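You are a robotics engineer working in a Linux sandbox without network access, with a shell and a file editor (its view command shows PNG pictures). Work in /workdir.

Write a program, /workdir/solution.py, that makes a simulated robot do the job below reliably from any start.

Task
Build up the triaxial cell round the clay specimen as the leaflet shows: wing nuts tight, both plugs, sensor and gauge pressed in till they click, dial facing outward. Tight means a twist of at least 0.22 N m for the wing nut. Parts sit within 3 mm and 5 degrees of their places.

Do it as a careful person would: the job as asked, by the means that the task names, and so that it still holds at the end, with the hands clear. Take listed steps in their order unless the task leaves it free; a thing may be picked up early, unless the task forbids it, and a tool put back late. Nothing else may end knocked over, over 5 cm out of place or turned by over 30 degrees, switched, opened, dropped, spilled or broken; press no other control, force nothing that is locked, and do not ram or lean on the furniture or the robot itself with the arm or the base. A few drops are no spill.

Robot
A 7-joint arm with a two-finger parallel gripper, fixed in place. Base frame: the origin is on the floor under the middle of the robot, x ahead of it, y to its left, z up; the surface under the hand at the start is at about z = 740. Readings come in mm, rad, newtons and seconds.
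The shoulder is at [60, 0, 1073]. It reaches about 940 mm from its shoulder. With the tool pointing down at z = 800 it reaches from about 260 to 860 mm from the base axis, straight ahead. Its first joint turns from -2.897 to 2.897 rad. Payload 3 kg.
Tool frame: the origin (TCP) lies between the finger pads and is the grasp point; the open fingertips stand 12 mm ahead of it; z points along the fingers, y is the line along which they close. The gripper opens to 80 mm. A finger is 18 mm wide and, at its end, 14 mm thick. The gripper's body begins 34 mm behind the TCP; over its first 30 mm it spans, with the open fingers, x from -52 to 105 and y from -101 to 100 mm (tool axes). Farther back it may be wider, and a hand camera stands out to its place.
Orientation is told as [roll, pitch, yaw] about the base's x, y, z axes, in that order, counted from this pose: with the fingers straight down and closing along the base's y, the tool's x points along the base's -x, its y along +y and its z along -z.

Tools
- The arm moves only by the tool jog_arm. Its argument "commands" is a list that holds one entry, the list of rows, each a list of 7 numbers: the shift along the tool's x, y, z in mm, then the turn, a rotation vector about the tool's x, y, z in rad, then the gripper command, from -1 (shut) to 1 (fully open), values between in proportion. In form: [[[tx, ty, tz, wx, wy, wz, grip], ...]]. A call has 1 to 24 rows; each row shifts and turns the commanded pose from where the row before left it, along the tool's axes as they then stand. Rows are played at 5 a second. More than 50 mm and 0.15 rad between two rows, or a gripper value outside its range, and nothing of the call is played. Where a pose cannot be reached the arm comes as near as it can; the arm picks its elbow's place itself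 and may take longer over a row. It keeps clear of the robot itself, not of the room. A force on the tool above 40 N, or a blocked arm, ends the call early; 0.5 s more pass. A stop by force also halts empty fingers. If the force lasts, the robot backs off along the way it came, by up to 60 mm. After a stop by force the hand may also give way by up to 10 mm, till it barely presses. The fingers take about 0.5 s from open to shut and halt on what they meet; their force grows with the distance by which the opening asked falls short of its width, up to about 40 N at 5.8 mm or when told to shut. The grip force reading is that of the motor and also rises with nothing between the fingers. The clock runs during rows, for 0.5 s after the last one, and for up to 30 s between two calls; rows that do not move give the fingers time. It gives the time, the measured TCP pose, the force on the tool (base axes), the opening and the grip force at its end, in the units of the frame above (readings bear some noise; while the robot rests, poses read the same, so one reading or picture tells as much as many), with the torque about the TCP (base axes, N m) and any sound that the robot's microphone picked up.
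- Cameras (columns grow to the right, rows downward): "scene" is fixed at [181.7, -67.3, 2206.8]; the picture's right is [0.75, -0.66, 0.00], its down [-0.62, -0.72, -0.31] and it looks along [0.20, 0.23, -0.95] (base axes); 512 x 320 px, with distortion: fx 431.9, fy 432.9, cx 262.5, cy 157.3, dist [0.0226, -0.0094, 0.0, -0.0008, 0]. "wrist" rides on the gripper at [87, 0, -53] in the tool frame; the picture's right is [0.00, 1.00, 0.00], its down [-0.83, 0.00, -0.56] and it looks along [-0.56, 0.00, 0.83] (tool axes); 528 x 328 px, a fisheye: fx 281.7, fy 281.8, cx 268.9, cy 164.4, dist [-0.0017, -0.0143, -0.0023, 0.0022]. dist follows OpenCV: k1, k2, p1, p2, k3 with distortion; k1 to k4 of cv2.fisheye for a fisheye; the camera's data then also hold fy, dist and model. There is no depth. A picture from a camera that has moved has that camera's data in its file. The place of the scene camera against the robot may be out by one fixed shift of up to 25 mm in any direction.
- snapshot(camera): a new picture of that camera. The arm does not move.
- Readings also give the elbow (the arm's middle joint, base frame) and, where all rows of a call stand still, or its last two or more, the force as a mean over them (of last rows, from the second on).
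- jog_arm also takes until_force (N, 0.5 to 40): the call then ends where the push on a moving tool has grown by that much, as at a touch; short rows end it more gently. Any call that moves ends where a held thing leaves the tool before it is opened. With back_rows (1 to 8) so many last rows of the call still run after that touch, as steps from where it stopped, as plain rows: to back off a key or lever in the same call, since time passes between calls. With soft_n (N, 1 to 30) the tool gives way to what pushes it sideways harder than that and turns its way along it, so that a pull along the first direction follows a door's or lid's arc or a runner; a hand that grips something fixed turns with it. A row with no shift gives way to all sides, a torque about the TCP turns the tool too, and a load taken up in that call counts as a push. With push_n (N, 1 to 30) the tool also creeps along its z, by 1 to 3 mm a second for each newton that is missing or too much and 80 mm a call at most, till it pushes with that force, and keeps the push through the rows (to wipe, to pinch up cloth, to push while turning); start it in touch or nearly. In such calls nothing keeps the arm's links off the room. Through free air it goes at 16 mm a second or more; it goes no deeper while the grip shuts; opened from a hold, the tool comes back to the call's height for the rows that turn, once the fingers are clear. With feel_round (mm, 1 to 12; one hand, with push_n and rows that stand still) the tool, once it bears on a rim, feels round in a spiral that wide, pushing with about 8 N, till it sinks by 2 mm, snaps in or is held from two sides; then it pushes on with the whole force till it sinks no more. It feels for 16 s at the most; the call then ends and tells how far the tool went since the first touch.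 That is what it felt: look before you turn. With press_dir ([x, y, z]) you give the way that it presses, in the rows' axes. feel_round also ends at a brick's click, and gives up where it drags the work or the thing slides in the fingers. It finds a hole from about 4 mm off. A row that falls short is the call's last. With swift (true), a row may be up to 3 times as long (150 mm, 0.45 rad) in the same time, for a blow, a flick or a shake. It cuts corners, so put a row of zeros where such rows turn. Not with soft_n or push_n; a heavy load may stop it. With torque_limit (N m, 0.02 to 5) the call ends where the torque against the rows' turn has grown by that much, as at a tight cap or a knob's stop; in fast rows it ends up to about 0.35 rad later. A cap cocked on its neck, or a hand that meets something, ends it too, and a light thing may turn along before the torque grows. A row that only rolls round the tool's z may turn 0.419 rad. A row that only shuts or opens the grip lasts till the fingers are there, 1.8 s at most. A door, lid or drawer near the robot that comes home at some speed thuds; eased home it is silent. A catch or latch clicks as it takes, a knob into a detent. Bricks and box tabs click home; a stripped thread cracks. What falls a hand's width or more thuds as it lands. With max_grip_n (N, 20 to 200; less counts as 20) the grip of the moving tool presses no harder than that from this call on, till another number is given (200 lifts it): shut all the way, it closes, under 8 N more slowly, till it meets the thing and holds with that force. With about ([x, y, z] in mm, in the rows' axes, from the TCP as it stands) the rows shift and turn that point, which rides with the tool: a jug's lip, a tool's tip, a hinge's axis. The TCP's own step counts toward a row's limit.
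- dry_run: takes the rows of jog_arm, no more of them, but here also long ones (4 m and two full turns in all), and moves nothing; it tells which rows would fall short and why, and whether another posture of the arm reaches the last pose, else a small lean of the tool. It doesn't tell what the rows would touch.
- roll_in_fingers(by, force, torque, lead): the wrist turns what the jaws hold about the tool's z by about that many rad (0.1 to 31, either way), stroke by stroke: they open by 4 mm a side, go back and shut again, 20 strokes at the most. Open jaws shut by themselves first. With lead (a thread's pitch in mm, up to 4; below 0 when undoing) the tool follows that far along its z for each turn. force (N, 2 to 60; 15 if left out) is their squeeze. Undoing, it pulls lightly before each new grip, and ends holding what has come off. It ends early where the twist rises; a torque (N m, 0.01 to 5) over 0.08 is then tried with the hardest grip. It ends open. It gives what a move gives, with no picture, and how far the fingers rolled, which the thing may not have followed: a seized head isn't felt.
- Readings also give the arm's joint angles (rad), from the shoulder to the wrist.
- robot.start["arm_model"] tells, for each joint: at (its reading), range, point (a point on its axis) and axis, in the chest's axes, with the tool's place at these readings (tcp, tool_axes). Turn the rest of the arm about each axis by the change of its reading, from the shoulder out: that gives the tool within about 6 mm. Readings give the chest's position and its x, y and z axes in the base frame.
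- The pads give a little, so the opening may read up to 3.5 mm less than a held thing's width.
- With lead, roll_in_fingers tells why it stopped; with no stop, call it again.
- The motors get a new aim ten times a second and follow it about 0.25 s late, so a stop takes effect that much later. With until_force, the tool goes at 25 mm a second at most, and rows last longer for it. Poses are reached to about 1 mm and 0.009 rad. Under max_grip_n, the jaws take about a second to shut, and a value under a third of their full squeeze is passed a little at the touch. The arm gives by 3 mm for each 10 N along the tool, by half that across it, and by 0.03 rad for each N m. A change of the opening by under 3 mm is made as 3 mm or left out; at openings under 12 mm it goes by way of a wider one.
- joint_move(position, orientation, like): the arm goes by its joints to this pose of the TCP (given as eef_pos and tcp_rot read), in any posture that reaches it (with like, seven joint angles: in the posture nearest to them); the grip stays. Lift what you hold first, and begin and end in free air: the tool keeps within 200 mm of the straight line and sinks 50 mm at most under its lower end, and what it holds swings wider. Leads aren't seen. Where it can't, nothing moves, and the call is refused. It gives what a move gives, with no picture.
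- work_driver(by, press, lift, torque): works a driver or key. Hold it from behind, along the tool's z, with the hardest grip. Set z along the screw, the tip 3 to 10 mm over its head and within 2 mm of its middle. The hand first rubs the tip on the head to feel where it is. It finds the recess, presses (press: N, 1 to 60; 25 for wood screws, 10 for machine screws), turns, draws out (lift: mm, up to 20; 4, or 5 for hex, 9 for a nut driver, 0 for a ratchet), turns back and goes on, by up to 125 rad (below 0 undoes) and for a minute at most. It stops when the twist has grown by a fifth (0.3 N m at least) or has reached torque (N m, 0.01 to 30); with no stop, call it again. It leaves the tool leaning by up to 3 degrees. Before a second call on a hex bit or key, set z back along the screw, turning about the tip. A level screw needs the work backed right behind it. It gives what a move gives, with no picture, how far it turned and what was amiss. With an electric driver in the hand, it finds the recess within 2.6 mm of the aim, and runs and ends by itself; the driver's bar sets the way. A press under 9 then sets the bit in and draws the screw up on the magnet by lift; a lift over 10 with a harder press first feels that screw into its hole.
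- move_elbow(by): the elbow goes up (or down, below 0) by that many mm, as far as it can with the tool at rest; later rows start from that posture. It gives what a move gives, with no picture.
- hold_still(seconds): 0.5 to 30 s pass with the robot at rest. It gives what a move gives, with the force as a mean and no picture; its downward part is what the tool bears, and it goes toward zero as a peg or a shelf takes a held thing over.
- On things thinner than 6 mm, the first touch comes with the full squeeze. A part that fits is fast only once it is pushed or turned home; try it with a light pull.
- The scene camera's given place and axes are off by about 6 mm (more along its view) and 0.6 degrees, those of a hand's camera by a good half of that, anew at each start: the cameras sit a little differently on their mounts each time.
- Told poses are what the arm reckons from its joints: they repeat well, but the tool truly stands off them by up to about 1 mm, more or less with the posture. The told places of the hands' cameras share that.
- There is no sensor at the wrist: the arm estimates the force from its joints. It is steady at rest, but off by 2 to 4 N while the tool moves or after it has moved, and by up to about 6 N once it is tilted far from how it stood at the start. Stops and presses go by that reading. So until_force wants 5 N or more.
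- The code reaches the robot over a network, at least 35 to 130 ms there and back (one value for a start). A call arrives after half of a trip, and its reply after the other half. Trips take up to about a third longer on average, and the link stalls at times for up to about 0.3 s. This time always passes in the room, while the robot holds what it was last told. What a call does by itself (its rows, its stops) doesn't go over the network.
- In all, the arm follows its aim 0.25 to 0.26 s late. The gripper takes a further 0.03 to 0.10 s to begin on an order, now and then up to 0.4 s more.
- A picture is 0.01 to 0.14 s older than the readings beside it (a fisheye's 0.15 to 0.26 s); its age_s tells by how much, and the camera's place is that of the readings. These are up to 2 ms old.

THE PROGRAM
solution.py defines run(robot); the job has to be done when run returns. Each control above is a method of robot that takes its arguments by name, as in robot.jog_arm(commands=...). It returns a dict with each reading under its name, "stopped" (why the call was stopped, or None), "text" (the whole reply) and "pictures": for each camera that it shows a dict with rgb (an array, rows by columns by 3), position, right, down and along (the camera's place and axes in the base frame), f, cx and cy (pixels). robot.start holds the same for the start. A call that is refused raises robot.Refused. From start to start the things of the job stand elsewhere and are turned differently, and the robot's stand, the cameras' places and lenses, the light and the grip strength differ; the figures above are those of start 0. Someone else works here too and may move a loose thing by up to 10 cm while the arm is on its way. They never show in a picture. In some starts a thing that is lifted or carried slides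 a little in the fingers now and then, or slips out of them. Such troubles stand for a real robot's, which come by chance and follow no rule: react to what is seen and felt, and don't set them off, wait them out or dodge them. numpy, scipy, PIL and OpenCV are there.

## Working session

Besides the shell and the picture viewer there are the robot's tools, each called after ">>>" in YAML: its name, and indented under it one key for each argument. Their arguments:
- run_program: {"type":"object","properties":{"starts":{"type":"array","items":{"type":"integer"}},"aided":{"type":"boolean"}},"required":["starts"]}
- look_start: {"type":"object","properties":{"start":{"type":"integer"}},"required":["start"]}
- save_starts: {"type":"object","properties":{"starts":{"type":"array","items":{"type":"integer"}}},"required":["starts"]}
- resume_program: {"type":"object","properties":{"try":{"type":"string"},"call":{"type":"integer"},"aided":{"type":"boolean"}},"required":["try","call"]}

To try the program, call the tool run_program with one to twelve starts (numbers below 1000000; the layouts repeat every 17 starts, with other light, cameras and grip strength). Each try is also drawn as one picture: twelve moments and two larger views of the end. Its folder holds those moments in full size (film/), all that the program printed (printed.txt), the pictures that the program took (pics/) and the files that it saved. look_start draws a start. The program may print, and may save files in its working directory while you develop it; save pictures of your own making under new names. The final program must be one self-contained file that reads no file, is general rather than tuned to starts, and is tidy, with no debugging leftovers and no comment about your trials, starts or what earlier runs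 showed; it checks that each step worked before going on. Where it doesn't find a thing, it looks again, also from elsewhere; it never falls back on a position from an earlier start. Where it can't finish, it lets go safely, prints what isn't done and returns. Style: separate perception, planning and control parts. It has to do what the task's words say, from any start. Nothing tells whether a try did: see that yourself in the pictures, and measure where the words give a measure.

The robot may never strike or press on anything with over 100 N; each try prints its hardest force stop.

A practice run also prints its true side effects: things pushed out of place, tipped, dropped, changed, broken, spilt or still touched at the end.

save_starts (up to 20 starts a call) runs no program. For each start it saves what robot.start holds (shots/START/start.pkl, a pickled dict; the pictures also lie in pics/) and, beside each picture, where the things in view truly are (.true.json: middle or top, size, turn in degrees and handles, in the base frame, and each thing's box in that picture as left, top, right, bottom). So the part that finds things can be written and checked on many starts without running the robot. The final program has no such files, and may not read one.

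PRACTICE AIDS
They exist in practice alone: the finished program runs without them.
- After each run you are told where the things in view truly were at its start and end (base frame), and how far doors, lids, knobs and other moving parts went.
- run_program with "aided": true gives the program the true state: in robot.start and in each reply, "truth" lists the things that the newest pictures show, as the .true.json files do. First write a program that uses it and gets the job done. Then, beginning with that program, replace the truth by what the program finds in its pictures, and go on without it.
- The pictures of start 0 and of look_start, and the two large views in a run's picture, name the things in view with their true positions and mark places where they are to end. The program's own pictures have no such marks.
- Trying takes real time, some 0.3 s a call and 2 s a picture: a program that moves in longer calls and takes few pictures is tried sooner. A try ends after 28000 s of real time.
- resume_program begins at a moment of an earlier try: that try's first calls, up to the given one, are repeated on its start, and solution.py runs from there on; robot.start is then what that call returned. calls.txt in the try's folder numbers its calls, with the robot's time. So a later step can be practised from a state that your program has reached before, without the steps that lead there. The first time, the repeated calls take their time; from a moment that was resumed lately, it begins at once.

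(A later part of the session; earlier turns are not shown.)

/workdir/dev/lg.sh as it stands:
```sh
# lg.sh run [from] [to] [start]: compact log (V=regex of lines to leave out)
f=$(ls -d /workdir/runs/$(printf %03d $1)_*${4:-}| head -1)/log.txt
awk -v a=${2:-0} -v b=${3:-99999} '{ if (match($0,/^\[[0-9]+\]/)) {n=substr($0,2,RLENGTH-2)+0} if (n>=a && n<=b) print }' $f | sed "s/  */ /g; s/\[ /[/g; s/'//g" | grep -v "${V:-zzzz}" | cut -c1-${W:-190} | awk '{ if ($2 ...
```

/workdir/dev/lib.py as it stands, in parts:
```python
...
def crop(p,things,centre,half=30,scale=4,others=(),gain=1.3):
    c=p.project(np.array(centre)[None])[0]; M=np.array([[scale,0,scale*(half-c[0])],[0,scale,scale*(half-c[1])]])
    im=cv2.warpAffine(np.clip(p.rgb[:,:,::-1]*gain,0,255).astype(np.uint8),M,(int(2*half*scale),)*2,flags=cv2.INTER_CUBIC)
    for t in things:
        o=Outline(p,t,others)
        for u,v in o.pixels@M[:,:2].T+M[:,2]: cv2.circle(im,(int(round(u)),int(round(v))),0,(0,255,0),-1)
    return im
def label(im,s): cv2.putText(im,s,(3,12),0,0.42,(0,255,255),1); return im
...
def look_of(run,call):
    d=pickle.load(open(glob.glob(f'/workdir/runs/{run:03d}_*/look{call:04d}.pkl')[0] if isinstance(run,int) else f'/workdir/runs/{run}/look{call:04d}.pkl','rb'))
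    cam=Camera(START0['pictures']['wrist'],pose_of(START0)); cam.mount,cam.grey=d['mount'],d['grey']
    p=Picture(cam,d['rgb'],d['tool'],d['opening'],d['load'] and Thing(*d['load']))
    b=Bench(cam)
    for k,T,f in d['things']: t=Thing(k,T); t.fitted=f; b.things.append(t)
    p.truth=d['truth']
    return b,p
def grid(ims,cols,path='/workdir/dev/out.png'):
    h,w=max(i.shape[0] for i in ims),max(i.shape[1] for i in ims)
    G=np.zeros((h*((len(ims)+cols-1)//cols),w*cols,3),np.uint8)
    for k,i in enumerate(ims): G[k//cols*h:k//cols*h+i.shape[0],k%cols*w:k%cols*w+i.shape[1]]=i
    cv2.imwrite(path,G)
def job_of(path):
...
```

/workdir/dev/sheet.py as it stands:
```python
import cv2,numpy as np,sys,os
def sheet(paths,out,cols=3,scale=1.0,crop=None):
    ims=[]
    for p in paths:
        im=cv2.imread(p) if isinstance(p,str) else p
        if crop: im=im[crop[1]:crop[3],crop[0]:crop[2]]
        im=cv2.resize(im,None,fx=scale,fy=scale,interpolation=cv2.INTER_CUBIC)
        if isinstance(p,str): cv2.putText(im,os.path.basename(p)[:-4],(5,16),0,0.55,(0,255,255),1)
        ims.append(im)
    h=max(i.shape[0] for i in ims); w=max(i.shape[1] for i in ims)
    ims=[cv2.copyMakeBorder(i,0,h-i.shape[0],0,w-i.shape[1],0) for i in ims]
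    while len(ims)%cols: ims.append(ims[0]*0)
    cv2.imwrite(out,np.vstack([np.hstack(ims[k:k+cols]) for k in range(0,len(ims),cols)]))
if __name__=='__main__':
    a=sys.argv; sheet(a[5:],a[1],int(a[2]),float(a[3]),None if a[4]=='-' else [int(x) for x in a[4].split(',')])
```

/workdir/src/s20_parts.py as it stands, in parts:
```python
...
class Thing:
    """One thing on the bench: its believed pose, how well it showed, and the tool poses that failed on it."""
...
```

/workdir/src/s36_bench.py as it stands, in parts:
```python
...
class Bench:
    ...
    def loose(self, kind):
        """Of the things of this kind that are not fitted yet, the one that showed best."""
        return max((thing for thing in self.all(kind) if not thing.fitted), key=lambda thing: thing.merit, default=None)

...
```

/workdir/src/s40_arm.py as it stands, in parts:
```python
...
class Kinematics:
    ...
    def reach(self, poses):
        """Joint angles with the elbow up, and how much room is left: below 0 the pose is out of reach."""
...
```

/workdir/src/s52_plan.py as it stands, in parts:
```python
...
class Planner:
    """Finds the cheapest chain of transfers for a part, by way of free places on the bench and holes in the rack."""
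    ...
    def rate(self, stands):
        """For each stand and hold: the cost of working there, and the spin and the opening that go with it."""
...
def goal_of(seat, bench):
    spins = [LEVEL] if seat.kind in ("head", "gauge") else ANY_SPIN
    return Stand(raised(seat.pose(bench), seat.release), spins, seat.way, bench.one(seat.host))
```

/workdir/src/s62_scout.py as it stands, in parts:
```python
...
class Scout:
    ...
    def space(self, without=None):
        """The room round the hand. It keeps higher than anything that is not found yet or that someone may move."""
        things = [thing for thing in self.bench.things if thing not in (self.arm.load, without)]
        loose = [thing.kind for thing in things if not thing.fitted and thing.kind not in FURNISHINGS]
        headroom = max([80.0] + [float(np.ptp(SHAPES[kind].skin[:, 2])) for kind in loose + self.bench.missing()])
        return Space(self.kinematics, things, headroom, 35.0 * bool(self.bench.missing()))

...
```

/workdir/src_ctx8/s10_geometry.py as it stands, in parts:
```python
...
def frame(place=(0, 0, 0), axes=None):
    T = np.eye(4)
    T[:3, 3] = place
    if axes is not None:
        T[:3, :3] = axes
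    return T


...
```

```bash
cd /workdir; cat src/s32_fit.py | sed -n 1,262p
```

```text
# ============================================================================
# Perception, 2: fitting shapes to the edges in pictures
# ============================================================================

# How far a thing may lie from where it was thought to be: along x, y and z in mm, then about them in rad.
ON_A_LEVEL = np.array([30.0, 30.0, 1e-3, 1e-5, 1e-5, 1.0])
ANYHOW = np.array([30.0, 30.0, 2.0, 0.3, 0.3, 1.0])
BETWEEN_THE_PADS = np.array([1.0, 0.3, 1.0, 0.002, 0.002, 0.002])


class Outline:
    """The edges of a thing, as far as they should show in a picture."""

    def __init__(self, picture, thing, others=()):
        self.picture = picture
        points, tangents = thing.shape.outline(apply(inverse(thing.pose), picture.eye))
        points, tangents = apply(thing.pose, points), tangents @ thing.pose[:3, :3].T
        pixels = picture.project(points)
        shows = picture.shows(pixels) & ~hidden(points, picture, thing, others)
        self.share = float(shows.mean()) if len(shows) else 0.0
        self.measure(points[shows], tangents[shows])

    def measure(self, points, tangents):
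        self.points, self.pixels = points, self.picture.project(points)
        self.flow = self.picture.slopes(points)
        self.normals = unit(np.einsum("nij,nj->ni", self.flow, tangents))[:, ::-1] * (-1, 1)
        self.slopes = np.einsum("ni,nij->nj", self.normals, self.flow)

    def agreement(self, pixels=None):
        """For each point, up to 1 where the picture has an edge that runs the same way."""
        return (sample(self.picture.edges(), self.pixels if pixels is None else pixels) * doubled(self.normals)).sum(-1)

    def runs(self):
        """The root of the agreement on each short run of the outline, which may lie a little off as a whole."""
        if not len(self.points):
            return np.zeros(0)
        slack = min(1.3, 0.6 / self.picture.grain(self.points[0])) * np.vstack([np.zeros(3), circle(8)])[:, None, :2]
        firsts = np.arange(0, len(self.points), 8)
        runs = np.add.reduceat(self.agreement(self.pixels + slack), firsts, axis=1) / 8
        runs = np.sign(runs) * np.sqrt(np.abs(runs))
        return runs[runs.sum(1).argmax()]

    def comb(self, shifts, blur):
        """The summed agreement for each of many small shifts of the thing, with the edges blurred by so many mm."""
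        if not len(self.points):
            return np.zeros(len(shifts))
        every = slice(None, None, 1 + len(self.points) // 150)
        edges = self.picture.edges(max(1, round(2 * blur / self.picture.grain(self.points.mean(0)))) / 2)
        pixels = self.pixels[every] + np.einsum("nij,mj->mni", self.flow[every], shifts)
        return (sample(edges, pixels) * doubled(self.normals[every])).sum(-1).mean(1) * len(self.points)

    def leverage(self, pivot):
        """How far each point moves across its edge, in pixels, for a shift of the thing and a turn about the pivot."""
        return np.c_[self.slopes, np.cross(self.points - pivot, self.slopes)]


class FingerOutline(Outline):
    """The edges of the two fingers."""

    LINES = [((8.8, 9.3, 7), (8.8, 9.3, -4)), ((8.8, 14.25, 7), (8.8, 14.25, -4)), ((8.8, 2, 9.4), (8.8, 13.2, 9.4)),
             ((9.55, 16.2, -8), (9.55, 23.4, -19)), ((9.55, 8.5, -8), (9.55, 15.6, -19)), ((6, 7.9, -6.2), (-6, 7.9, -6.2))]

    def __init__(self, picture):
        self.picture = picture
        rows = [((p + (0, picture.opening / 2, 0)) * side, unit(np.subtract(b, a)) * side)
                for side in ((1, 1, 1), (1, -1, 1)) for a, b in self.LINES for p in midpoints(a, b, 1.1)]
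        points, tangents = map(np.array, zip(*rows))
        self.measure(apply(picture.tool, points), tangents @ picture.tool[:3, :3].T)


def hidden(points, picture, thing, others):
    """Which points of the thing lie behind one of the others, or behind what the hand holds."""
    eye = picture.eye
    behind, sight = np.zeros(len(points), bool), thing.middle - eye
    for other in [*others, picture.load or thing]:
        nearest = eye + sight * np.clip((other.middle - eye) @ sight / (sight @ sight), 0, 1)
        if other is not thing and np.linalg.norm(other.middle - nearest) < other.shape.size + thing.shape.size:
            into = inverse(other.pose)
            behind |= other.shape.hides(apply(into, points), apply(into, eye))
    return behind


def robust_step(rows, offsets, weights, reach, stiffness, pull):
    """The change that best explains the offsets, when stray ones count little and a prior pulls on it."""
    change = np.zeros(len(pull))
    for _ in range(4):
        trust = 2.5 * weights / (1 + ((offsets - rows @ change) / max(0.5, reach / 3)) ** 2) ** 2
        change = np.linalg.solve(rows.T @ (rows * trust[:, None]) + stiffness, rows.T @ (trust * offsets) + stiffness @ pull)
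    return change


def twist_between(A, B):
    return np.r_[B[:3, 3] - A[:3, 3], turn_vector(B[:3, :3] @ A[:3, :3].T)]


def settle(thing, pictures, others=(), spread=ON_A_LEVEL, axes=np.eye(3), reaches=(4, 3, 2, 1.5, 1.5)):
    """Moves the thing till its outline lies on the edges in the pictures."""
    into = np.kron(np.eye(2), axes.T) / spread[:, None]
    centred = frame(thing.shape.middle)
    first = thing.pose @ centred
    for reach in reaches:
        outlines = [o for o in (Outline(picture, thing, others) for picture in pictures) if len(o.points)]
        if not outlines:
            break
        offsets, weights = np.hstack([o.picture.edge_offsets(o.pixels, o.normals, reach) for o in outlines])
        rows, now = np.vstack([o.leverage(thing.middle) for o in outlines]), thing.pose @ centred
        change = robust_step(rows, offsets, weights, reach, into.T @ into, twist_between(now, first))
        thing.pose = nudged(now, change) @ inverse(centred)
    return thing


def comb(thing, pictures, others, turns, span, step, keep=1):
    """Tries the thing at all shifts within the span and at all these turns. Gives the best few, as new things."""
    steps = np.arange(-round(span / step), round(span / step) + 1) * step
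    shifts = np.array([(x, y, 0) for x in steps for y in steps])
    trials, merits = [], []
    for angle in turns:
        trial = Thing(thing.kind, frame(thing.middle) @ turn_z(angle) @ frame(-thing.middle) @ thing.pose)
        outlines = [Outline(picture, trial, [other for other in others if other is not thing]) for picture in pictures]
        weights = [1 / picture.grain(thing.middle) for picture in pictures]
        merit = np.dot(weights, [outline.comb(shifts, 0.7 * step) for outline in outlines])
        merit /= 20 + np.dot(weights, [len(outline.points) for outline in outlines])
        trial.pose = frame(shifts[merit.argmax()]) @ trial.pose
        trials.append(trial)
        merits.append(merit.max())
    merits = np.array(merits)
    peaks = np.flatnonzero(merits >= np.maximum(np.roll(merits, 1), np.roll(merits, -1)))
    return [trials[k] for k in peaks[np.argsort(-merits[peaks])][:keep]]


def coat_in(picture, thing, others):
    """The tints that the picture has where the thing's painted spots should show, and these spots' paints."""
    points, paints = thing.shape.coat(apply(inverse(thing.pose), picture.eye))
    points = apply(thing.pose, points)
    pixels = picture.project(points)
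    shows = picture.shows(pixels) & ~hidden(points, picture, thing, others)
    return picture.tints_at(pixels[shows]), paints[shows]


class Evidence:
    """How well pictures bear out a thing's edges and its paints, each from 0 to 1, and how much of it they show.

    Faint edges all round count for more than one strong edge.
    """

    def __init__(self, thing, pictures, others=()):
        outlines = [Outline(picture, thing, others) for picture in pictures]
        self.seen, self.edges, self.paint = sum(outline.share for outline in outlines), 0.0, 0.0
        if self.seen > 0.1:
            runs = [outline.runs() for outline in outlines]
            weights = np.repeat([1 / picture.grain(thing.middle) for picture in pictures], list(map(len, runs)))
            self.edges = max(0.0, float(np.average(np.concatenate(runs), weights=weights))) ** 2
            tints, paints = map(np.concatenate, zip(*(coat_in(picture, thing, others) for picture in pictures)))
            weights = {paint: (paints == paint).sum() ** 0.25 for paint in set(paints)}
            self.paint = sum(weight * float(likeness(tints[paints == paint], paint).mean())
                             for paint, weight in weights.items()) / (1e-6 + sum(weights.values()))

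    @property
    def merit(self):
        return self.edges * (0.4 + 0.6 * self.paint) * min(1.0, self.seen / 1.5)


def overlap(a, b):
    """How deep two things would reach into each other."""
    if np.linalg.norm(a.middle - b.middle) > a.shape.size + b.shape.size:
        return -math.inf
    if a.kind == b.kind and np.linalg.norm(a.middle - b.middle) < 0.7 * a.shape.size:
        return a.shape.size
    small, large = sorted((a, b), key=lambda thing: thing.shape.size)
    return -float(large.shape.distance(apply(inverse(large.pose) @ small.pose, small.shape.skin)).min())


def sunk(thing, others):
    """How deep a thing would reach into the bench or into one of the others. Below 0 it would float."""
    return max([TABLE_Z - thing.bottom] + [overlap(thing, other) for other in others])


def tilted(thing, pictures, others, fallen=False):
    """The thing as it would be if it leaned on something, where the pictures clearly bear that out; else the thing."""
    others = [other for other in others if other is not thing]
    best, merit = thing, 1.15 * Evidence(thing, pictures, others).merit
    poses = [thing.pose @ turn_z(roll) for roll in (-0.35, 0.0, 0.35) if not roll or thing.kind in ("nut", "gauge")]
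    poses += [frame(thing.middle) @ turn(0.25 * axis) @ frame(-thing.middle) @ thing.pose for axis in circle(6 * fallen)]
    for pose in poses:
        trial = Thing(thing.kind, pose)
        trial.pose = raised(pose, thing.bottom - trial.bottom)
        for _ in range(3 * fallen):
            trial.pose = raised(trial.pose, sunk(trial, others))
        trial = comb(trial, pictures[:3], others, (-0.25, 0.0, 0.25), 6, 1.5)[0]
        evidence = Evidence(settle(trial, pictures, others, ANYHOW, reaches=(4, 4, 3, 3, 2, 1.5)), pictures, others)
        tilt = angle_between(trial.pose[2, :3], thing.pose[2, :3])
        if evidence.merit > merit and abs(sunk(trial, others)) < 2.5 and tilt > (0.2 if thing.kind == "nut" else 0.13):
            best, merit = trial, evidence.merit
    return best


def fit_load(picture, taken):
    """How the part lies that was taken with this tool pose. It counts as moved only where that clearly shows.

    A part slides the way that it hangs or has hung. A nut may also swing between the pads.
    """
    expected, tool, picture.load = picture.load, picture.tool, None
    swings = expected.kind == "nut"
    downs = unit(np.array([UP, -tool[2, :3], -taken[2, :3], -tool[2, :3] - taken[2, :3]]) * (1, 0, 1))
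    slides = np.mgrid[-8:8.1:0.8, 0:1, -6:10:0.8].T if swings else np.arange(0, 10, 0.4)[:, None, None] * downs
    slides, combed = slides.reshape(-1, 3) @ tool[:3, :3].T, []
    for angle in np.linspace(-0.63, 0.63, 19) if swings else [0.0]:
        pose = tool @ turn_y(angle) @ inverse(tool) @ expected.pose
        outline = Outline(picture, Thing(expected.kind, pose))
        merits = outline.comb(slides, 0.6) / (20 + len(outline.points)) / (1 + (slides ** 2).sum(1) / 300)
        combed.append((merits.max(), frame(slides[merits.argmax()]) @ pose))
    poses = [expected.pose] + [pose for _, pose in sorted(combed, key=lambda pair: -pair[0])[:5]]
    spread = BETWEEN_THE_PADS * (1, 1, 1, 1, 1 + 50 * swings, 1)
    trials = [settle(Thing(expected.kind, pose), [picture], (), spread, tool[:3, :3], (3, 2, 1.5)) for pose in poses]
    merits = [1.5 * Evidence(trial, [picture]).merit for trial in trials]
    k = int(np.argmax([merits[0] * (1.3 if swings else 1.15)] + merits[1:]))
    best = trials[k] if swings else Thing(expected.kind, poses[k])
    moved = np.linalg.norm(np.subtract(*(picture.project(apply(t.pose, best.shape.skin)) for t in (best, expected))), axis=1)
    clear = merits[k] > (0.25 if swings else 0.12) and np.percentile(moved, 80) > 3.5 and best.kind != "ball"
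    picture.load = best if clear else expected
    return picture.load


def best_views(thing, pictures, count=4):
    """The pictures that show the thing largest and most from above."""
    def worth(picture):
        sight = picture.eye - thing.middle
        corners = apply(thing.pose, thing.shape.skin[::len(thing.shape.skin) // 12])
        return picture.shows(picture.project(corners)).mean() * sight[2] / (sight @ sight)
    return [picture for picture in sorted(pictures, key=worth)[:-count - 1:-1] if worth(picture) > 0]


def align_fingers(camera, pictures):
    """A first correction of the camera's seat: the shift that lays the fingers' outlines on their edges."""
    shifts = np.mgrid[-12:12.1:0.75, -12:12.1:0.75, -14:14.1:2].reshape(3, -1).T
    merit = -0.001 * (shifts ** 2).sum(1)
    for picture in pictures:
        outline = FingerOutline(picture)
        seen = camera.pixels(apply(inverse(picture.pose), outline.points) - shifts[:, None])
        merit += outline.agreement(seen).mean(1)
    camera.mount = camera.mount @ frame(shifts[merit.argmax()])


def calibrate(camera, finger_pictures, sightings, things, reaches=(4, 3, 2, 1.5, 1.5)):
    """Finds the camera's seat on the hand, together with the places of things seen in several pictures."""
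    spread = np.r_[[4.0] * 3, [0.01] * 3, np.tile(ON_A_LEVEL, len(sightings))]
    for reach in reaches:
        seen = [(FingerOutline(picture), None) for picture in finger_pictures]
        seen += [(Outline(picture, thing, things), k) for k, (thing, views) in enumerate(sightings) for picture in views]
        blocks, found = [], []
        for outline, k in seen:
            rows, pose = np.zeros((len(outline.points), len(spread))), outline.picture.pose
            rows[:, :6] = -outline.leverage(pose[:3, 3]) @ np.kron(np.eye(2), pose[:3, :3])
            if k is not None:
                rows[:, 6 * k + 6:6 * k + 12] = outline.leverage(sightings[k][0].pose[:3, 3])
            blocks.append(rows)
            found.append(outline.picture.edge_offsets(outline.pixels, outline.normals, reach))
        pull = np.r_[twist_between(np.eye(4), inverse(camera.mount) @ camera.told), np.zeros(len(spread) - 6)]
        change = robust_step(np.vstack(blocks), *np.hstack(found), reach, np.diag(spread ** -2.0), pull).reshape(-1, 6)
        camera.mount = camera.mount @ nudged(np.eye(4), change[0])
        for (thing, _), twist in zip(sightings, change[1:]):
            thing.pose = nudged(thing.pose, twist)
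```

```bash
cd /workdir; cat src/s34_search.py; V='in hand' N=60 bash dev/lg.sh 38 150 330 62
```

```text
# ============================================================================
# Perception, 3: finding things
# ============================================================================

def lying(axis_height, roll=0.0):
    return shift(z=axis_height) @ ON_ITS_BACK @ turn_z(roll)


class Rest:
    """A way in which a kind of thing rests, and its look from above at the height where it shows best."""

    def __init__(self, kind, pose, level, headings=1, turns=1, cell=2.4):
        self.kind, self.level, self.cell = kind, level, cell
        self.headings = np.arange(headings) * 2 * math.pi / headings
        self.turns = np.arange(turns) * 2 * math.pi / turns if turns >= headings else np.linspace(-1, 1, turns) * math.pi / headings
        eye = apply(inverse(pose), (0.1, 0.2, 5000))
        (points, tangents), (spots, paints) = SHAPES[kind].outline(eye), SHAPES[kind].coat(eye)
        points, tangents, spots = apply(pose, points), tangents @ pose[:3, :3].T, apply(pose, spots)
        near = (np.abs(points[:, 2] - level) < 5 * cell) & (np.abs(tangents[:, 2]) < 0.9)
        anchor = (points[near].min(0) + points[near].max(0)) * (0.5, 0.5, 0)
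        self.pose, self.points = frame(-anchor) @ pose, points[near] - anchor
        self.normals = unit(np.cross(tangents[near], UP))
        near = np.abs(spots[:, 2] - level) < 5 * cell
        self.spots = {paint: spots[near & (paints == paint)] - anchor for paint in sorted(set(paints[near]))}
        self.size = float(np.hypot(*self.points[:, :2].T).max())

    def kernel(self, points, weights):
        half = int(self.size / self.cell) + 2
        kernel = np.zeros((2 * half + 1, 2 * half + 1), np.float32)
        cells = np.clip(np.rint(points[:, :2] / self.cell).astype(int) + half, 0, 2 * half)
        np.add.at(kernel, (cells[:, 1], cells[:, 0]), weights)
        return kernel

    def merit(self, plan, yaw):
        """For each cell of the plan, how well the thing would fit there with this heading."""
        spin = turn_z(yaw)
        points, ways = apply(spin, self.points), doubled(apply(spin, self.normals)) / len(self.points)
        layers = [(plan.edges[k], self.kernel(points, ways[:, k])) for k in (0, 1)]
        layers += [(plan.busy, self.kernel(points, 0.3 / len(points)))] * (self.kind == "nut")
        total = sum(len(spots) ** 0.25 for spots in self.spots.values())
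        layers += [(plan.painted(paint), self.kernel(apply(spin, spots), 0.5 * len(spots) ** -0.75 / total))
                   for paint, spots in self.spots.items()]
        return sum(cv2.filter2D(layer, -1, kernel, borderType=cv2.BORDER_CONSTANT) for layer, kernel in layers)

    def candidates(self, plan, centre, reach, count):
        """The thing at its likeliest places on the plan."""
        allowed, things = plan.seen & (np.linalg.norm(plan.places - centre[:2], axis=-1) < reach), []
        allowed &= np.linalg.norm(plan.places, axis=-1) > 270
        places, merits = plan.places[allowed], np.array([self.merit(plan, yaw)[allowed] for yaw in self.headings])
        best = merits.max(0)
        least = max(0.03, 0.3 * best.max(initial=0))
        while len(things) < count and best.max(initial=0) > least:
            k = best.argmax()
            things.append(Thing(self.kind, shift(*places[k], TABLE_Z) @ turn_z(self.headings[merits[:, k].argmax()]) @ self.pose))
            best[np.linalg.norm(places - places[k], axis=1) < self.size + 4] = -1
        return things


LEVEL = np.eye(4)
WORK_AREA = (-100, -1000), (1150, 1000)
RESTS = [Rest("base", LEVEL, 22, 60, 5, 4.5), Rest("leaflet", LEVEL, 6, 72, 7, 7.0), Rest("head", LEVEL, 22, 7, 48, 4.5),
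         Rest("tray", LEVEL, 6, 48, 5, 4.5), Rest("rack", LEVEL, 22, 60, 5, 4.5),
         Rest("ring", shift(z=RAIL_TOP), 22), Rest("ring", LEVEL, 6), Rest("disc", shift(z=RAIL_TOP), 22), Rest("disc", LEVEL, 6),
         Rest("wall", LEVEL, WALL_HEIGHT), Rest("wall", LEVEL, 0), Rest("specimen", LEVEL, 75), Rest("cap", LEVEL, 22),
         Rest("gauge", lying(11), 22, 12, 30), Rest("gauge", lying(11, math.pi), 22, 12, 30), Rest("holder", LEVEL, 12),
         Rest("sensor", lying(11), 12, 7, 24), Rest("red plug", lying(9.5), 12, 3, 18), Rest("vent plug", lying(8), 12, 3, 18),
         Rest("nut", lying(9.5), 12, 16, 24), Rest("nut", shift(z=14.1) @ turn_x(2.09), 12, 16, 24),
         Rest("nut", LEVEL, 12, 7, 14), Rest("ram", LEVEL, 75)]
FALLEN = [Rest("specimen", lying(18.9), 22, 12, 24), Rest("cap", lying(18.9), 22, 12, 24),
          Rest("ram", shift(z=5.6) @ turn_x(math.pi / 2 - 0.088), 12, 16, 30)]


class Plan:
    """Pictures laid together as a view from above, which is true for whatever lies at one height."""

    def __init__(self, pictures, known, window, level, cell):
        self.corner, self.cell = np.array(window[0], float), cell
        columns, rows = 8 * np.ceil(np.subtract(window[1], window[0]) / (8 * cell)).astype(int)
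        coarse = np.mgrid[-4.5:rows + 8:8, -4.5:columns + 8:8][::-1].transpose(1, 2, 0) * cell + self.corner
        coarse = np.dstack([coarse, np.full(coarse.shape[:2], TABLE_Z + level)])
        sums = np.zeros((rows, columns, 7), np.float32)
        for picture in pictures:
            sight, pixels = picture.eye - coarse, picture.project(coarse)
            worth = np.maximum(sight[..., 2], 0) ** 4 / (sight ** 2).sum(-1) ** 3 * 300 ** 2
            left, top, wide, high = cv2.boundingRect((picture.shows(pixels) & (worth > 0.03)).astype(np.uint8))
            if not wide:
                continue
            left, top, right, bottom = max(left - 2, 0), max(top - 2, 0), left + wide + 2, top + high + 2
            spread = np.dstack([pixels, worth])[top:bottom, left:right].astype(np.float32)
            x, y, worth = cv2.split(cv2.resize(spread, None, fx=8, fy=8)[8:-8, 8:-8])
            worth *= cv2.remap(uncovered(picture, known, level), x, y, cv2.INTER_NEAREST)
            tones, standout = (cv2.remap(image, x, y, cv2.INTER_LINEAR, borderMode=cv2.BORDER_REPLICATE)
                               for image in (picture.tones, picture.standout))
            layers = cv2.merge([edge_field(tones, picture.floor * 1.2), tones, standout.astype(np.float32), np.ones_like(worth)])
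            sums[8 * top:8 * top + len(x), 8 * left:8 * left + x.shape[1]] += layers * worth[..., None]
        self.seen = sums[..., 6] > 0.03
        self.places = np.dstack(np.meshgrid(*(np.float32(low + cell * np.arange(count)) for low, count in zip(self.corner, (columns, rows)))))
        means = np.divide(sums, np.maximum(sums[..., 6:], 0.03), out=sums)
        self.edges = cv2.split(cv2.GaussianBlur(means[..., :2], (0, 0), 0.6))
        self.busy = cv2.magnitude(*self.edges)
        self.tints, self.paints = pictures[0].camera.tints(means[..., 2:5], means[..., 5]), {}

    def painted(self, paint):
        if paint not in self.paints:
            self.paints[paint] = (likeness(self.tints, paint) * self.seen).astype(np.float32)
        return self.paints[paint]


def uncovered(picture, things, level):
    """Which pixels show neither the hand nor one of these things, where it would hide what lies at this level."""
    covered = np.zeros_like(picture.free)
    for thing in things:
        for lump in thing.shape.lumps:
            points = apply(thing.pose, lump)
            seen = apply(inverse(picture.pose), points[points[:, 2] > TABLE_Z + level - 30])
            seen = seen[seen[:, 2] > 0.2 * np.linalg.norm(seen, axis=1)]
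            if len(seen) > 2:
                pixels = np.rint(picture.camera.pixels(seen)).astype(np.int32)
                cv2.fillConvexPoly(covered, cv2.convexHull(pixels), 1)
    return picture.free & (1 - cv2.dilate(covered, np.ones((5, 5), np.uint8)))


def outside(things, places):
    """How far the places lie outside the part of the bench that the things take up."""
    if len(things) < 4:
        return np.zeros(places.shape[:-1])
    points = np.vstack([apply(thing.pose, thing.shape.skin) for thing in things])
    sides = ConvexHull(points[points[:, 2] < TABLE_Z + 25, :2]).equations
    return functools.reduce(np.maximum, (places[..., :2] @ side[:2] + side[2] for side in sides))


def window_round(centre, reach):
    return np.maximum(centre[:2] - reach, WORK_AREA[0]), np.minimum(centre[:2] + reach, WORK_AREA[1])


def search_ball(pictures, known, centre, reach, floor=0.0):
    """The polished ball has no outline to speak of. It shows as a small, sharp glint with little round it."""
    found, cell = [], 0.7 if reach < 50 else 1.5
    plan = Plan(pictures, known, window_round(centre, reach + 25), floor + 9.7, cell)

    def mean(layer, radius, hole=0.0):
        kernel = disk(radius / cell).astype(np.float32)
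        if hole:
            kernel -= np.pad(disk(hole / cell), (len(kernel) - len(disk(hole / cell))) // 2)
        return cv2.filter2D(layer.astype(np.float32), -1, kernel / kernel.sum())

    glint = plan.painted("steel") * np.clip(plan.tints[..., 1] / 0.1 + 1.5, 0, 1)
    core = mean(glint, 4.6)
    roundness = mean(plan.busy, 7) - np.hypot(*(mean(layer, 7) for layer in plan.edges))
    merit = np.sqrt(np.maximum(core * roundness, 0)) * np.exp(-2 * mean(plan.busy, 14, 10)) * mean(plan.seen, 11) ** 3
    merit *= np.linalg.norm(plan.places - centre[:2], axis=-1) < reach
    merit /= 1 + (np.maximum(outside(known, plan.places), 0) / 180) ** 2
    while len(found) < 3 and merit.max() > 0.05:
        near = np.linalg.norm(plan.places - plan.places[np.unravel_index(merit.argmax(), merit.shape)], axis=-1)
        place = np.average(plan.places[near < 6], axis=0, weights=np.maximum(core[near < 6] - 0.7 * core[near < 6].max(), 0))
        found.append((float(merit.max()), Thing("ball", shift(*place, TABLE_Z + floor + 7))))
        merit[near < 20] = 0
    return found


def refined(rest, rough, pictures, known):
    """The poses near a rough one in which the thing fits the pictures best, with their merits."""
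    views, span = best_views(rough, pictures), 4 + min(0.8 * rest.size, 18) * (len(rest.turns) > 1)
    if not views:
        return
    for thing in comb(rough, views[:3], known, rest.turns, span, 0.5 + 0.55 * rest.cell, 1 + len(rest.turns) // 12):
        if len(rest.turns) > 1:
            thing = comb(thing, views[:3], known, np.diff(rest.turns[:2]) * np.linspace(-0.7, 0.7, 5), 3, 1)[0]
        settle(thing, views, known, reaches=(rest.cell + 0.6, 2, 1.5))
        if all(overlap(thing, other) < 4 for other in known):
            yield Evidence(thing, views, known).merit, thing


def search(kinds, pictures, known, centre, reach, floor=0.0, rests=RESTS):
    """Everything within reach of the centre that may be of one of these kinds, with its merit, the likeliest first.

    The floor is the height over the bench of what the things rest on.
    """
    if not pictures:
        return []
    if kinds == ["ball"]:
        return search_ball(pictures, known, centre, reach, floor)
    found, window = [], window_round(centre, reach + max(SHAPES[kind].size for kind in kinds))
    rests = [rest for rest in rests if rest.kind in kinds]
    for level, cell in {(rest.level, rest.cell) for rest in rests}:
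        plan = Plan(pictures, known, window, floor + level, cell)
        for rest in (rest for rest in rests if (rest.level, rest.cell) == (level, cell)):
            for rough in rest.candidates(plan, centre, reach, 2 + 3 * kinds.count(rest.kind) + 4 * (len(rest.turns) < 9)):
                found += refined(rest, Thing(rest.kind, raised(rough.pose, floor)), pictures, known)
        del plan
    return sorted(found, key=lambda pair: -pair[0])

[150] jog_ until_force=12.0 [515.4 -103.5 786.4] F [-0.3, 0.7, 0.8] w 80.0 [stopped in row 13: touch] | L0.2 [0.10.2]
[156] jog_ until_force=12.0 [515.2 -103.8 786.5] F [0.3, 0.5, 0.3] w 80.0 [stopped in row 13: touch] | L0.3 [-0.1-0.1]
[157] SITS True [0. 0. 0.]
[157] CHECKPOINT sealing ring t 234.2 cpu 148
[157] PICK disc [345.4 255. 760.5] cost 16 tilt 0 0 -> set base w 38.0 True 49.0
[162] confirm disc 0.68 moved [0. 0.2 -0. ] 0.0 TB [-0.5 -0.2 -0.5] t0 y-79
[165] confirm disc 0.89 moved [-0.1 0. -0. ] 0.001 TB [-0.3 -0.2 -0.5] t0 y-79 | L-0.4 [0.6-0.2]
[172] picked True 36.6
[176] confirm base 0.39 moved [0.2 0.3 0. ] 0.001 TB [-0.4 0.4 0.8] t0 y-105
[179] confirm base 0.63 moved [-0.1 -0.1 0. ] 0.001 TB [-0.3 0.6 0.8] t0 y-105 | L0.1 [0.10.2]
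[185] confirm base 0.37 moved [-0.2 0.1 -0. ] 0.001 TB [-0.1 0.4 0.8] t0 y-105
[185] confirm disc 0.55 moved [-0.5 0.7 -0. ] 0.0 TB [1.2 -0.2 -0.5] t0 y153
[185] SITS True [-0.3 0.6 0. ]
[185] CHECKPOINT lower disc t 271.0 cpu 150
[185] PICK specimen [315.1 -107.8 777.9] cost 27 tilt 90 90 -> set None w 38.0 True 49.0
[190] confirm specimen 0.0 moved [0. 0. 0.] 0.0 TB [-0.1 -0.2 0.1] t0 y101
[190] TROUBLE pick the specimen is not where it was
[191] SEEK specimen
[216] adopt specimen [315.1 -107.9 777.9] (array([315. , -107.8, 777.9]), np.float64(0.64), [-0.0, -0.0, 1.0], TB [-0. -0.2 0.1] t0 y101) 
[216] found [315. -107.8 777.9] 0.6354832545925454 TB [-0. -0.2 0.1] t0 y101
[216] PICK specimen [315. -107.8 777.9] cost 27 tilt 90 90 -> set None w 38.0 True 49.0
[221] confirm specimen 0.0 moved [0. 0. 0.] 0.0 TB [-0. -0.2 0.1] t0 y101
[221] TROUBLE pick the specimen is not where it was
[222] SEEK specimen
[247] adopt specimen [315.2 -108. 777.9] (array([314.9, -107.7, 777.9]), np.float64(0.65), [-0.0, -0.0, 1.0], TB [0.1 -0.3 0.1] t0 y101) 
[247] found [314.9 -107.7 777.9] 0.6487892478517064 TB [0.1 -0.3 0.1] t0 y101
[247] PICK specimen [314.9 -107.7 777.9] cost 27 tilt 90 90 -> set None w 38.0 True 49.0
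[252] confirm specimen 0.0 moved [0. 0. 0.] 0.0 TB [0.1 -0.3 0.1] t0 y101
[252] TROUBLE pick the specimen is not where it was
[253] SEEK specimen
[278] adopt specimen [315.1 -108.1 777.9] (array([315.1, -107.9, 777.9]), np.float64(0.64), [-0.0, -0.0, 1.0], TB [-0.1 -0.1 0.1] t0 y101) 
[278] found [315.1 -107.9 777.9] 0.6423048702140162 TB [-0.1 -0.1 0.1] t0 y101
[278] PICK specimen [315.1 -107.9 777.9] cost 27 tilt 90 90 -> set None w 38.0 True 49.0
[283] confirm specimen 0.0 moved [0. 0. 0.] 0.0 TB [-0.1 -0.1 0.1] t0 y101
[283] TROUBLE pick the specimen is not where it was
[284] SEEK specimen
[309] adopt specimen [315.1 -107.9 777.9] (array([314.9, -108. , 777.9]), np.float64(0.65), [-0.0, -0.0, 1.0], TB [0.1 -0. 0.1] t0 y101) 
[309] found [314.9 -108. 777.9] 0.6484378323554482 TB [0.1 -0. 0.1] t0 y101
[309] PICK specimen [314.9 -108. 777.9] cost 27 tilt 90 90 -> set None w 38.0 True 49.0
[314] confirm specimen 0.0 moved [0. 0. 0.] 0.0 TB [0.1 -0. 0.1] t0 y101
[314] TROUBLE pick the specimen is not where it was
[315] SEEK specimen
```

```bash
cd /workdir; cat dev/show.py; python3 dev/show.py 038_start62 185 190 216; ls runs/038_start62 | head -20; sed -n 80,120p dev/lib.py
```

```text
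exec(open('/workdir/dev/lib.py').read())
# show.py run call call ... : whole pictures
run=sys.argv[1]; run=int(run) if run.isdigit() else run
ims=[label(np.ascontiguousarray(look_of(run,int(c))[1].rgb[:,:,::-1]),c) for c in sys.argv[2:]]
grid(ims,2 if len(ims)>1 else 1)
calls.txt
cp119.pkl
cp157.pkl
cp185.pkl
film
film.png
log.txt
look0004.pkl
look0008.pkl
look0012.pkl
look0016.pkl
look0020.pkl
look0023.pkl
look0026.pkl
look0031.pkl
look0035.pkl
look0039.pkl
look0043.pkl
look0047.pkl
look0051.pkl
    class R: start=START0
    job=Job(R); job.arm.aim=d['aim']
    b=job.bench; vars(b.camera).update(d['cam']); vars(job.kinematics).update(d['kin']); b.traces=d['last'] or []
    for x in d['things']: t=Thing(x['kind'],x['pose']); vars(t).update(x); b.things.append(t)
    b.footprint=[Thing(*x) for x in d['foot']]
    for seat,k in zip(job.seats,d['seats']): seat.part=None if k is None else b.things[k]
    return job
```

View /workdir/dev/out.png

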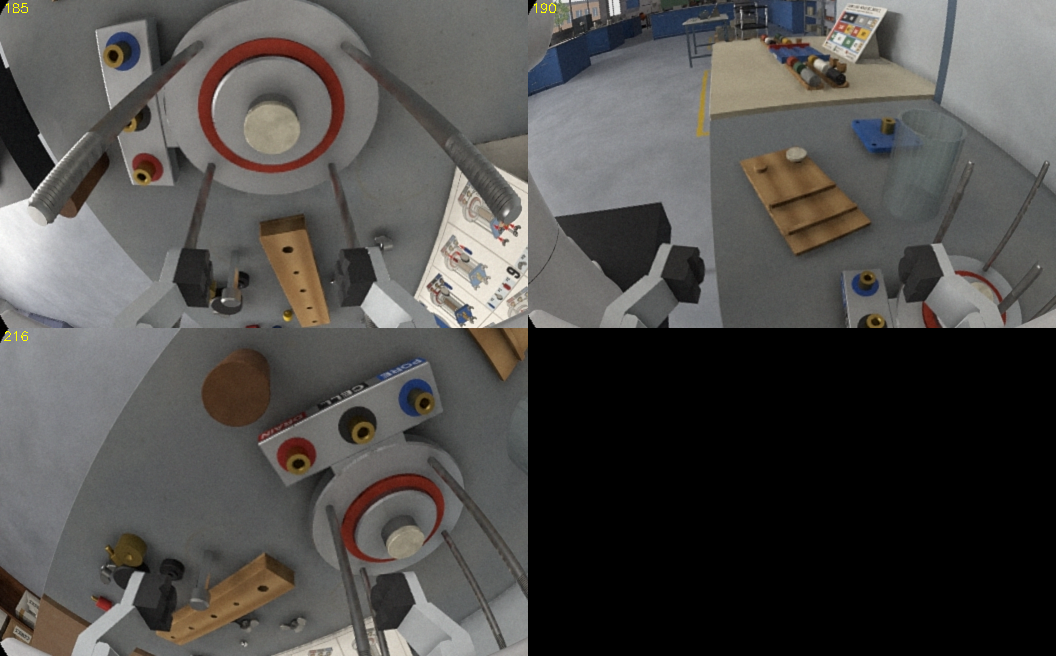

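```bash
cd /workdir; cat > dev/p10.py <<'E'
exec(open('/workdir/dev/lib.py').read())
job=job_of('038_start62/cp185.pkl'); b=job.bench
part=b.loose('specimen'); seat=job.seats[2]; goal=goal_of(seat,b)
P=Planner(job.space(part),b,part); P.rate([P.start,goal])
tl=lambda T:round(math.degrees(math.acos(-T[2,2])))
for k,h in enumerate(P.holds):
    T=P.start.ends[k][0]@h.pose; q,room=job.kinematics.reach([T])
    print(k,tl(T),round(h.cost,1),round(P.start.costs[k],1),round(goal.costs[k],1),room,q[0])
E
python3 dev/p10.py; V='in hand' N=75 bash dev/lg.sh 38 700 1120 53
```

```text
0 0 0.0 inf 0.0 [-1.] [-0.4   0.15  0.    2.05  0.    0.95 -1.96]
1 0 0.0 inf 0.0 [-1.] [-0.4   0.15  0.    2.05  0.    0.95  1.18]
2 8 0.1 inf 1.5 [-0.02] [-0.32 -0.01  0.01  3.01  0.65  0.22 -2.51]
3 8 0.1 inf 1.5 [-0.02] [-0.32 -0.01  0.01  3.01  0.65  0.22  0.63]
4 16 0.5 6.7 inf [0.08] [-0.4   0.02 -0.01  2.91  0.07  0.49 -3.08]
5 16 0.5 6.7 inf [0.08] [-0.4   0.02  0.01  2.91 -0.07  0.49 -0.05]
6 24 1.1 4.3 inf [0.18] [-0.42  0.07 -0.    2.82  0.08  0.67 -3.09]
7 24 1.1 4.3 inf [0.18] [-0.38  0.07  0.    2.82 -0.07  0.67 -0.05]
8 32 1.9 3.4 inf [0.28] [-0.43  0.14  0.    2.72  0.08  0.84 -3.1 ]
9 32 1.9 2.3 inf [0.26] [-0.48  0.13  0.    2.74  0.23  0.83  0.12]
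10 40 2.9 2.1 inf [0.27] [-0.61  0.16  0.    2.72  0.56  0.91 -2.93]
11 40 2.9 2.1 inf [0.27] [-0.61  0.16  0.    2.72  0.56  0.91  0.21]
12 50 4.6 0.2 inf [0.38] [-0.67  0.26  0.    2.62  0.55  1.09 -2.97]
13 50 4.6 0.2 inf [0.38] [-0.67  0.26  0.    2.62  0.55  1.09  0.17]
14 40 1.9 2.1 inf [0.27] [-0.61  0.16  0.    2.72  0.56  0.91 -2.93]
15 40 1.9 2.1 inf [0.27] [-0.61  0.16  0.    2.72  0.56  0.91  0.21]
16 50 1.7 0.2 inf [0.38] [-0.67  0.26  0.    2.62  0.55  1.09 -2.97]
17 50 1.7 0.2 inf [0.38] [-0.67  0.26  0.    2.62  0.55  1.09  0.17]
18 60 1.5 1.7 inf [0.48] [-0.72  0.38  0.    2.52  0.54  1.26 -2.99]
19 60 1.5 0.2 inf [0.48] [-0.72  0.38  0.    2.52  0.54  1.26  0.15]
20 75 1.3 inf inf [0.55] [-0.87  0.52  0.    2.45  0.69  1.44 -3.03]
21 75 1.3 0.2 inf [0.64] [-0.78  0.56  0.    2.36  0.53  1.5   0.12]
22 90 1.0 inf inf [0.55] [-0.91  0.71  0.01  2.3   0.67  1.67 -3.06]
23 90 1.0 0.3 inf [0.58] [-1.01  0.68  0.01  2.42  0.84  1.6   0.04]
24 105 1.3 inf inf [0.53] [-0.94  0.88  0.01  2.17  0.67  1.9  -3.08]
25 105 1.3 inf inf [0.81] [-0.94  0.88  0.01  2.17  0.67  1.9   0.06]
 | L-6.9 [-0.2-0.2]
[710] RUN DOWN True 0.6
[710] SITS True [-0.1 -0.6 0.6]
[710] CHECKPOINT wing nut 3 t 1164.8 cpu 222
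[710] PICK nut [41.4 245.6 749.5] cost 40 tilt 50 50 -> set None w 45.6 False 56.6
[715] confirm nut 0.0 moved [0. 0. 0.] 0.0 TB [391.6 56.4 187.5] t0 y-109
[715] TROUBLE pick the nut is not where it was
[716] SEEK nut
[737] adopt nut [106.7 332. 748.2] None TB [326.3 -30. 188.8] t0 y-109
[749] adopt nut [100.9 371.2 748.2] None TB [332.1 -69.2 188.8] t0 y-109
[761] adopt nut [5.6 358.6 748.2] None TB [427.4 -56.6 188.8] t0 y-109
[971] adopt nut [478. 3.1 748.2] (array([483. , 1.7, 748.7]), np.float64(0.36), [-0.22, 0.97, -0.02], TB [0. 0.3 0.3] t90 y24) 
[971] found [483. 1.7 748.7] 0.35977390859412633 TB [0. 0.3 0.3] t90 y24
[971] LEVEL [483. 1.7 748.7] [-0.2 1. -0. ] | L0.6 [0.20.1]
[978] PICK nut [483. 1.7 749.5] cost 43 tilt 0 0 -> set None w 46 False 57.0
[984] confirm nut 0.18 moved [1.2 2.1 2.8] 0.387 TB [0.5 -1. -3.6] t90 y25
[984] picked False 80.1
[984] LEVEL [484.5 4. 752.6] [-0.4 0.9 0. ] | L0.4 [0.0.3]
[991] PICK nut [484.5 4. 749.5] cost 43 tilt 0 0 -> set None w 46 False 57.0
[997] confirm nut 0.33 moved [-4.2 -3.5 0.7] 0.312 TB [0.7 0.5 -1.5] t90 y26
[997] picked False 80.1
[997] LEVEL [480.3 0.5 750.5] [0.3 1. 0. ] | L0.7 [0.5-0.3]
[1004] PICK nut [480.3 0.5 749.5] cost 43 tilt 15 15 -> set None w 46 False 57.0
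[1010] confirm nut 0.17 moved [3.8 1.6 0.3] 0.268 TB [0.9 0.9 -0.7] t90 y25
[1010] picked False 80.1
[1010] PICK nut [484.1 2.1 749.7] cost 43 tilt 0 0 -> set None w 46 False 57.0
[1015] confirm nut 0.31 moved [0.6 0.4 -0. ] 0.031 TB [0.6 0.6 -0.7] t90 y25
[1018] confirm nut 0.4 moved [0.2 -0.1 0. ] 0.007 TB [0.5 0.7 -0.7] t90 y25 | L-0.6 [0.10.1]
[1024] picked True 43.8 | L0.4 [-0.2-0.1]
[1035] LEVEL [630. -120. 749.5] [-0.3 1. -0. ] | L0.6 [0.4-0.2]
[1041] PICK nut [630. -120. 749.5] cost 25 tilt 15 47 -> set None w 45.6 False 56.6
[1047] confirm nut 0.2 moved [0.3 0.2 1.2] 0.401 TB [-0.3 0.7 -1.1] t90 y88
[1047] picked False 79.8
[1047] LEVEL [630.3 -118.7 750.1] [0.4 -0.9 -0. ] | L0.7 [0.7-0.2]
[1054] PICK nut [630.3 -118.8 749.5] cost 26 tilt 30 32 -> set None w 45.6 False 56.6
[1059] confirm nut 0.2 moved [-1.3 -3.8 0. ] 3.142 TB [1. 0.9 -0.5] t90 y88
[1059] picked False 79.8
[1059] PICK nut [629. -123.9 749.5] cost 25 tilt 15 47 -> set None w 45.6 False 56.6
[1065] confirm nut 0.23 moved [-2.7 -2.6 4.6] 3.08 TB [5.3 0.8 0.8] t90 y88
[1065] picked False 79.8
[1065] PICK nut [624.7 -123.8 748.2] cost 39 tilt 30 0 -> set None w 45.6 False 56.6
[1071] confirm nut 0.23 moved [2.3 2.4 -4.6] 3.084 TB [1.4 0.9 -0.5] t90 y88
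[1071] picked False 79.8
[1071] PICK nut [628.6 -123.9 749.5] cost 25 tilt 15 47 -> set None w 45.6 False 56.6
[1077] confirm nut 0.23 moved [1.1 -1.7 0. ] 3.142 TB [0.3 0.2 -0.5] t90 y88
[1077] picked False 79.8
[1077] PICK nut [629.7 -123.2 749.5] cost 26 tilt 30 32 -> set None w 45.6 False 56.6
[1083] confirm nut 0.25 moved [-0.6 1.9 0. ] 3.142 TB [0.8 0.9 -0.5] t90 y88
[1083] picked False 79.8
[1083] PICK nut [629.2 -123.9 749.5] cost 25 tilt 15 47 -> set None w 45.6 False 56.6
[1089] confirm nut 0.23 moved [-2.7 -2.6 4.6] 3.079 TB [5.2 0.8 0.8] t90 y88
[1089] picked False 79.8
[1089] PICK nut [624.8 -123.8 748.2] cost 39 tilt 30 0 -> set None w 45.6 False 56.6
[1095] confirm nut 0.22 moved [2.4 3.5 -4.6] 3.071 TB [1.2 0.4 -0.5] t90 y88
[1095] picked False 79.8
[1095] PICK nut [628.8 -123.4 749.5] cost 25 tilt 15 47 -> set None w 45.6 False 56.6
[1101] confirm nut 0.22 moved [-2.3 -4.3 4.6] 3.071 TB [5.1 1.6 0.8] t90 y88
[1101] picked False 79.8
[1101] PICK nut [624.9 -124.6 748.2] cost 39 tilt 30 0 -> set None w 45.6 False 56.6
[1107] confirm nut 0.24 moved [2.3 3.7 -4.6] 3.074 TB [1.2 0.8 -0.5] t90 y88
[1107] picked False 79.8
[1107] PICK nut [628.8 -123.8 749.5] cost 25 tilt 15 47 -> set None w 45.6 False 56.6
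[1113] confirm nut 0.21 moved [0.8 -0.2 0.5] 0.332 TB [0.3 0.4 -0.7] t90 y88
[1113] picked False 79.8
[1113] TROUBLE fit the wing nut 4 could not be fitted
```

```bash
cd /workdir; cat > dev/v12.py <<'E'
exec(open('/workdir/dev/lib.py').read())
run=sys.argv[1]; kind=sys.argv[2]; at=np.array(eval(sys.argv[3]),float); half=int(os.environ.get('H',28)); ims=[]
for c in map(int,sys.argv[4:]):
    b,p=look_of(run,c)
    t=min([t for t in b.things if t.kind==kind] or [Thing(kind,frame(at))],key=lambda t:np.linalg.norm(t.middle-at))
    ims.append(label(crop(p,[t] if os.environ.get('O') else [],at,half,130/half,gain=1.6),str(c)))
grid(ims,4)
E
python3 dev/v12.py 038_start53 nut 483,2,749 984 997 1010 1015 1018; cp dev/out.png dev/out1.png; python3 dev/v12.py 038_start53 nut 629,-123,749 1047 1059 1065 1071 1077 1083 1095 1113; python3 -c "
import cv2,numpy as np
cv2.imwrite('/workdir/dev/out.png',np.vstack([cv2.imread('/workdir/dev/out1.png'),cv2.imread('/workdir/dev/out.png')]))"
```

```text
(no output)
```

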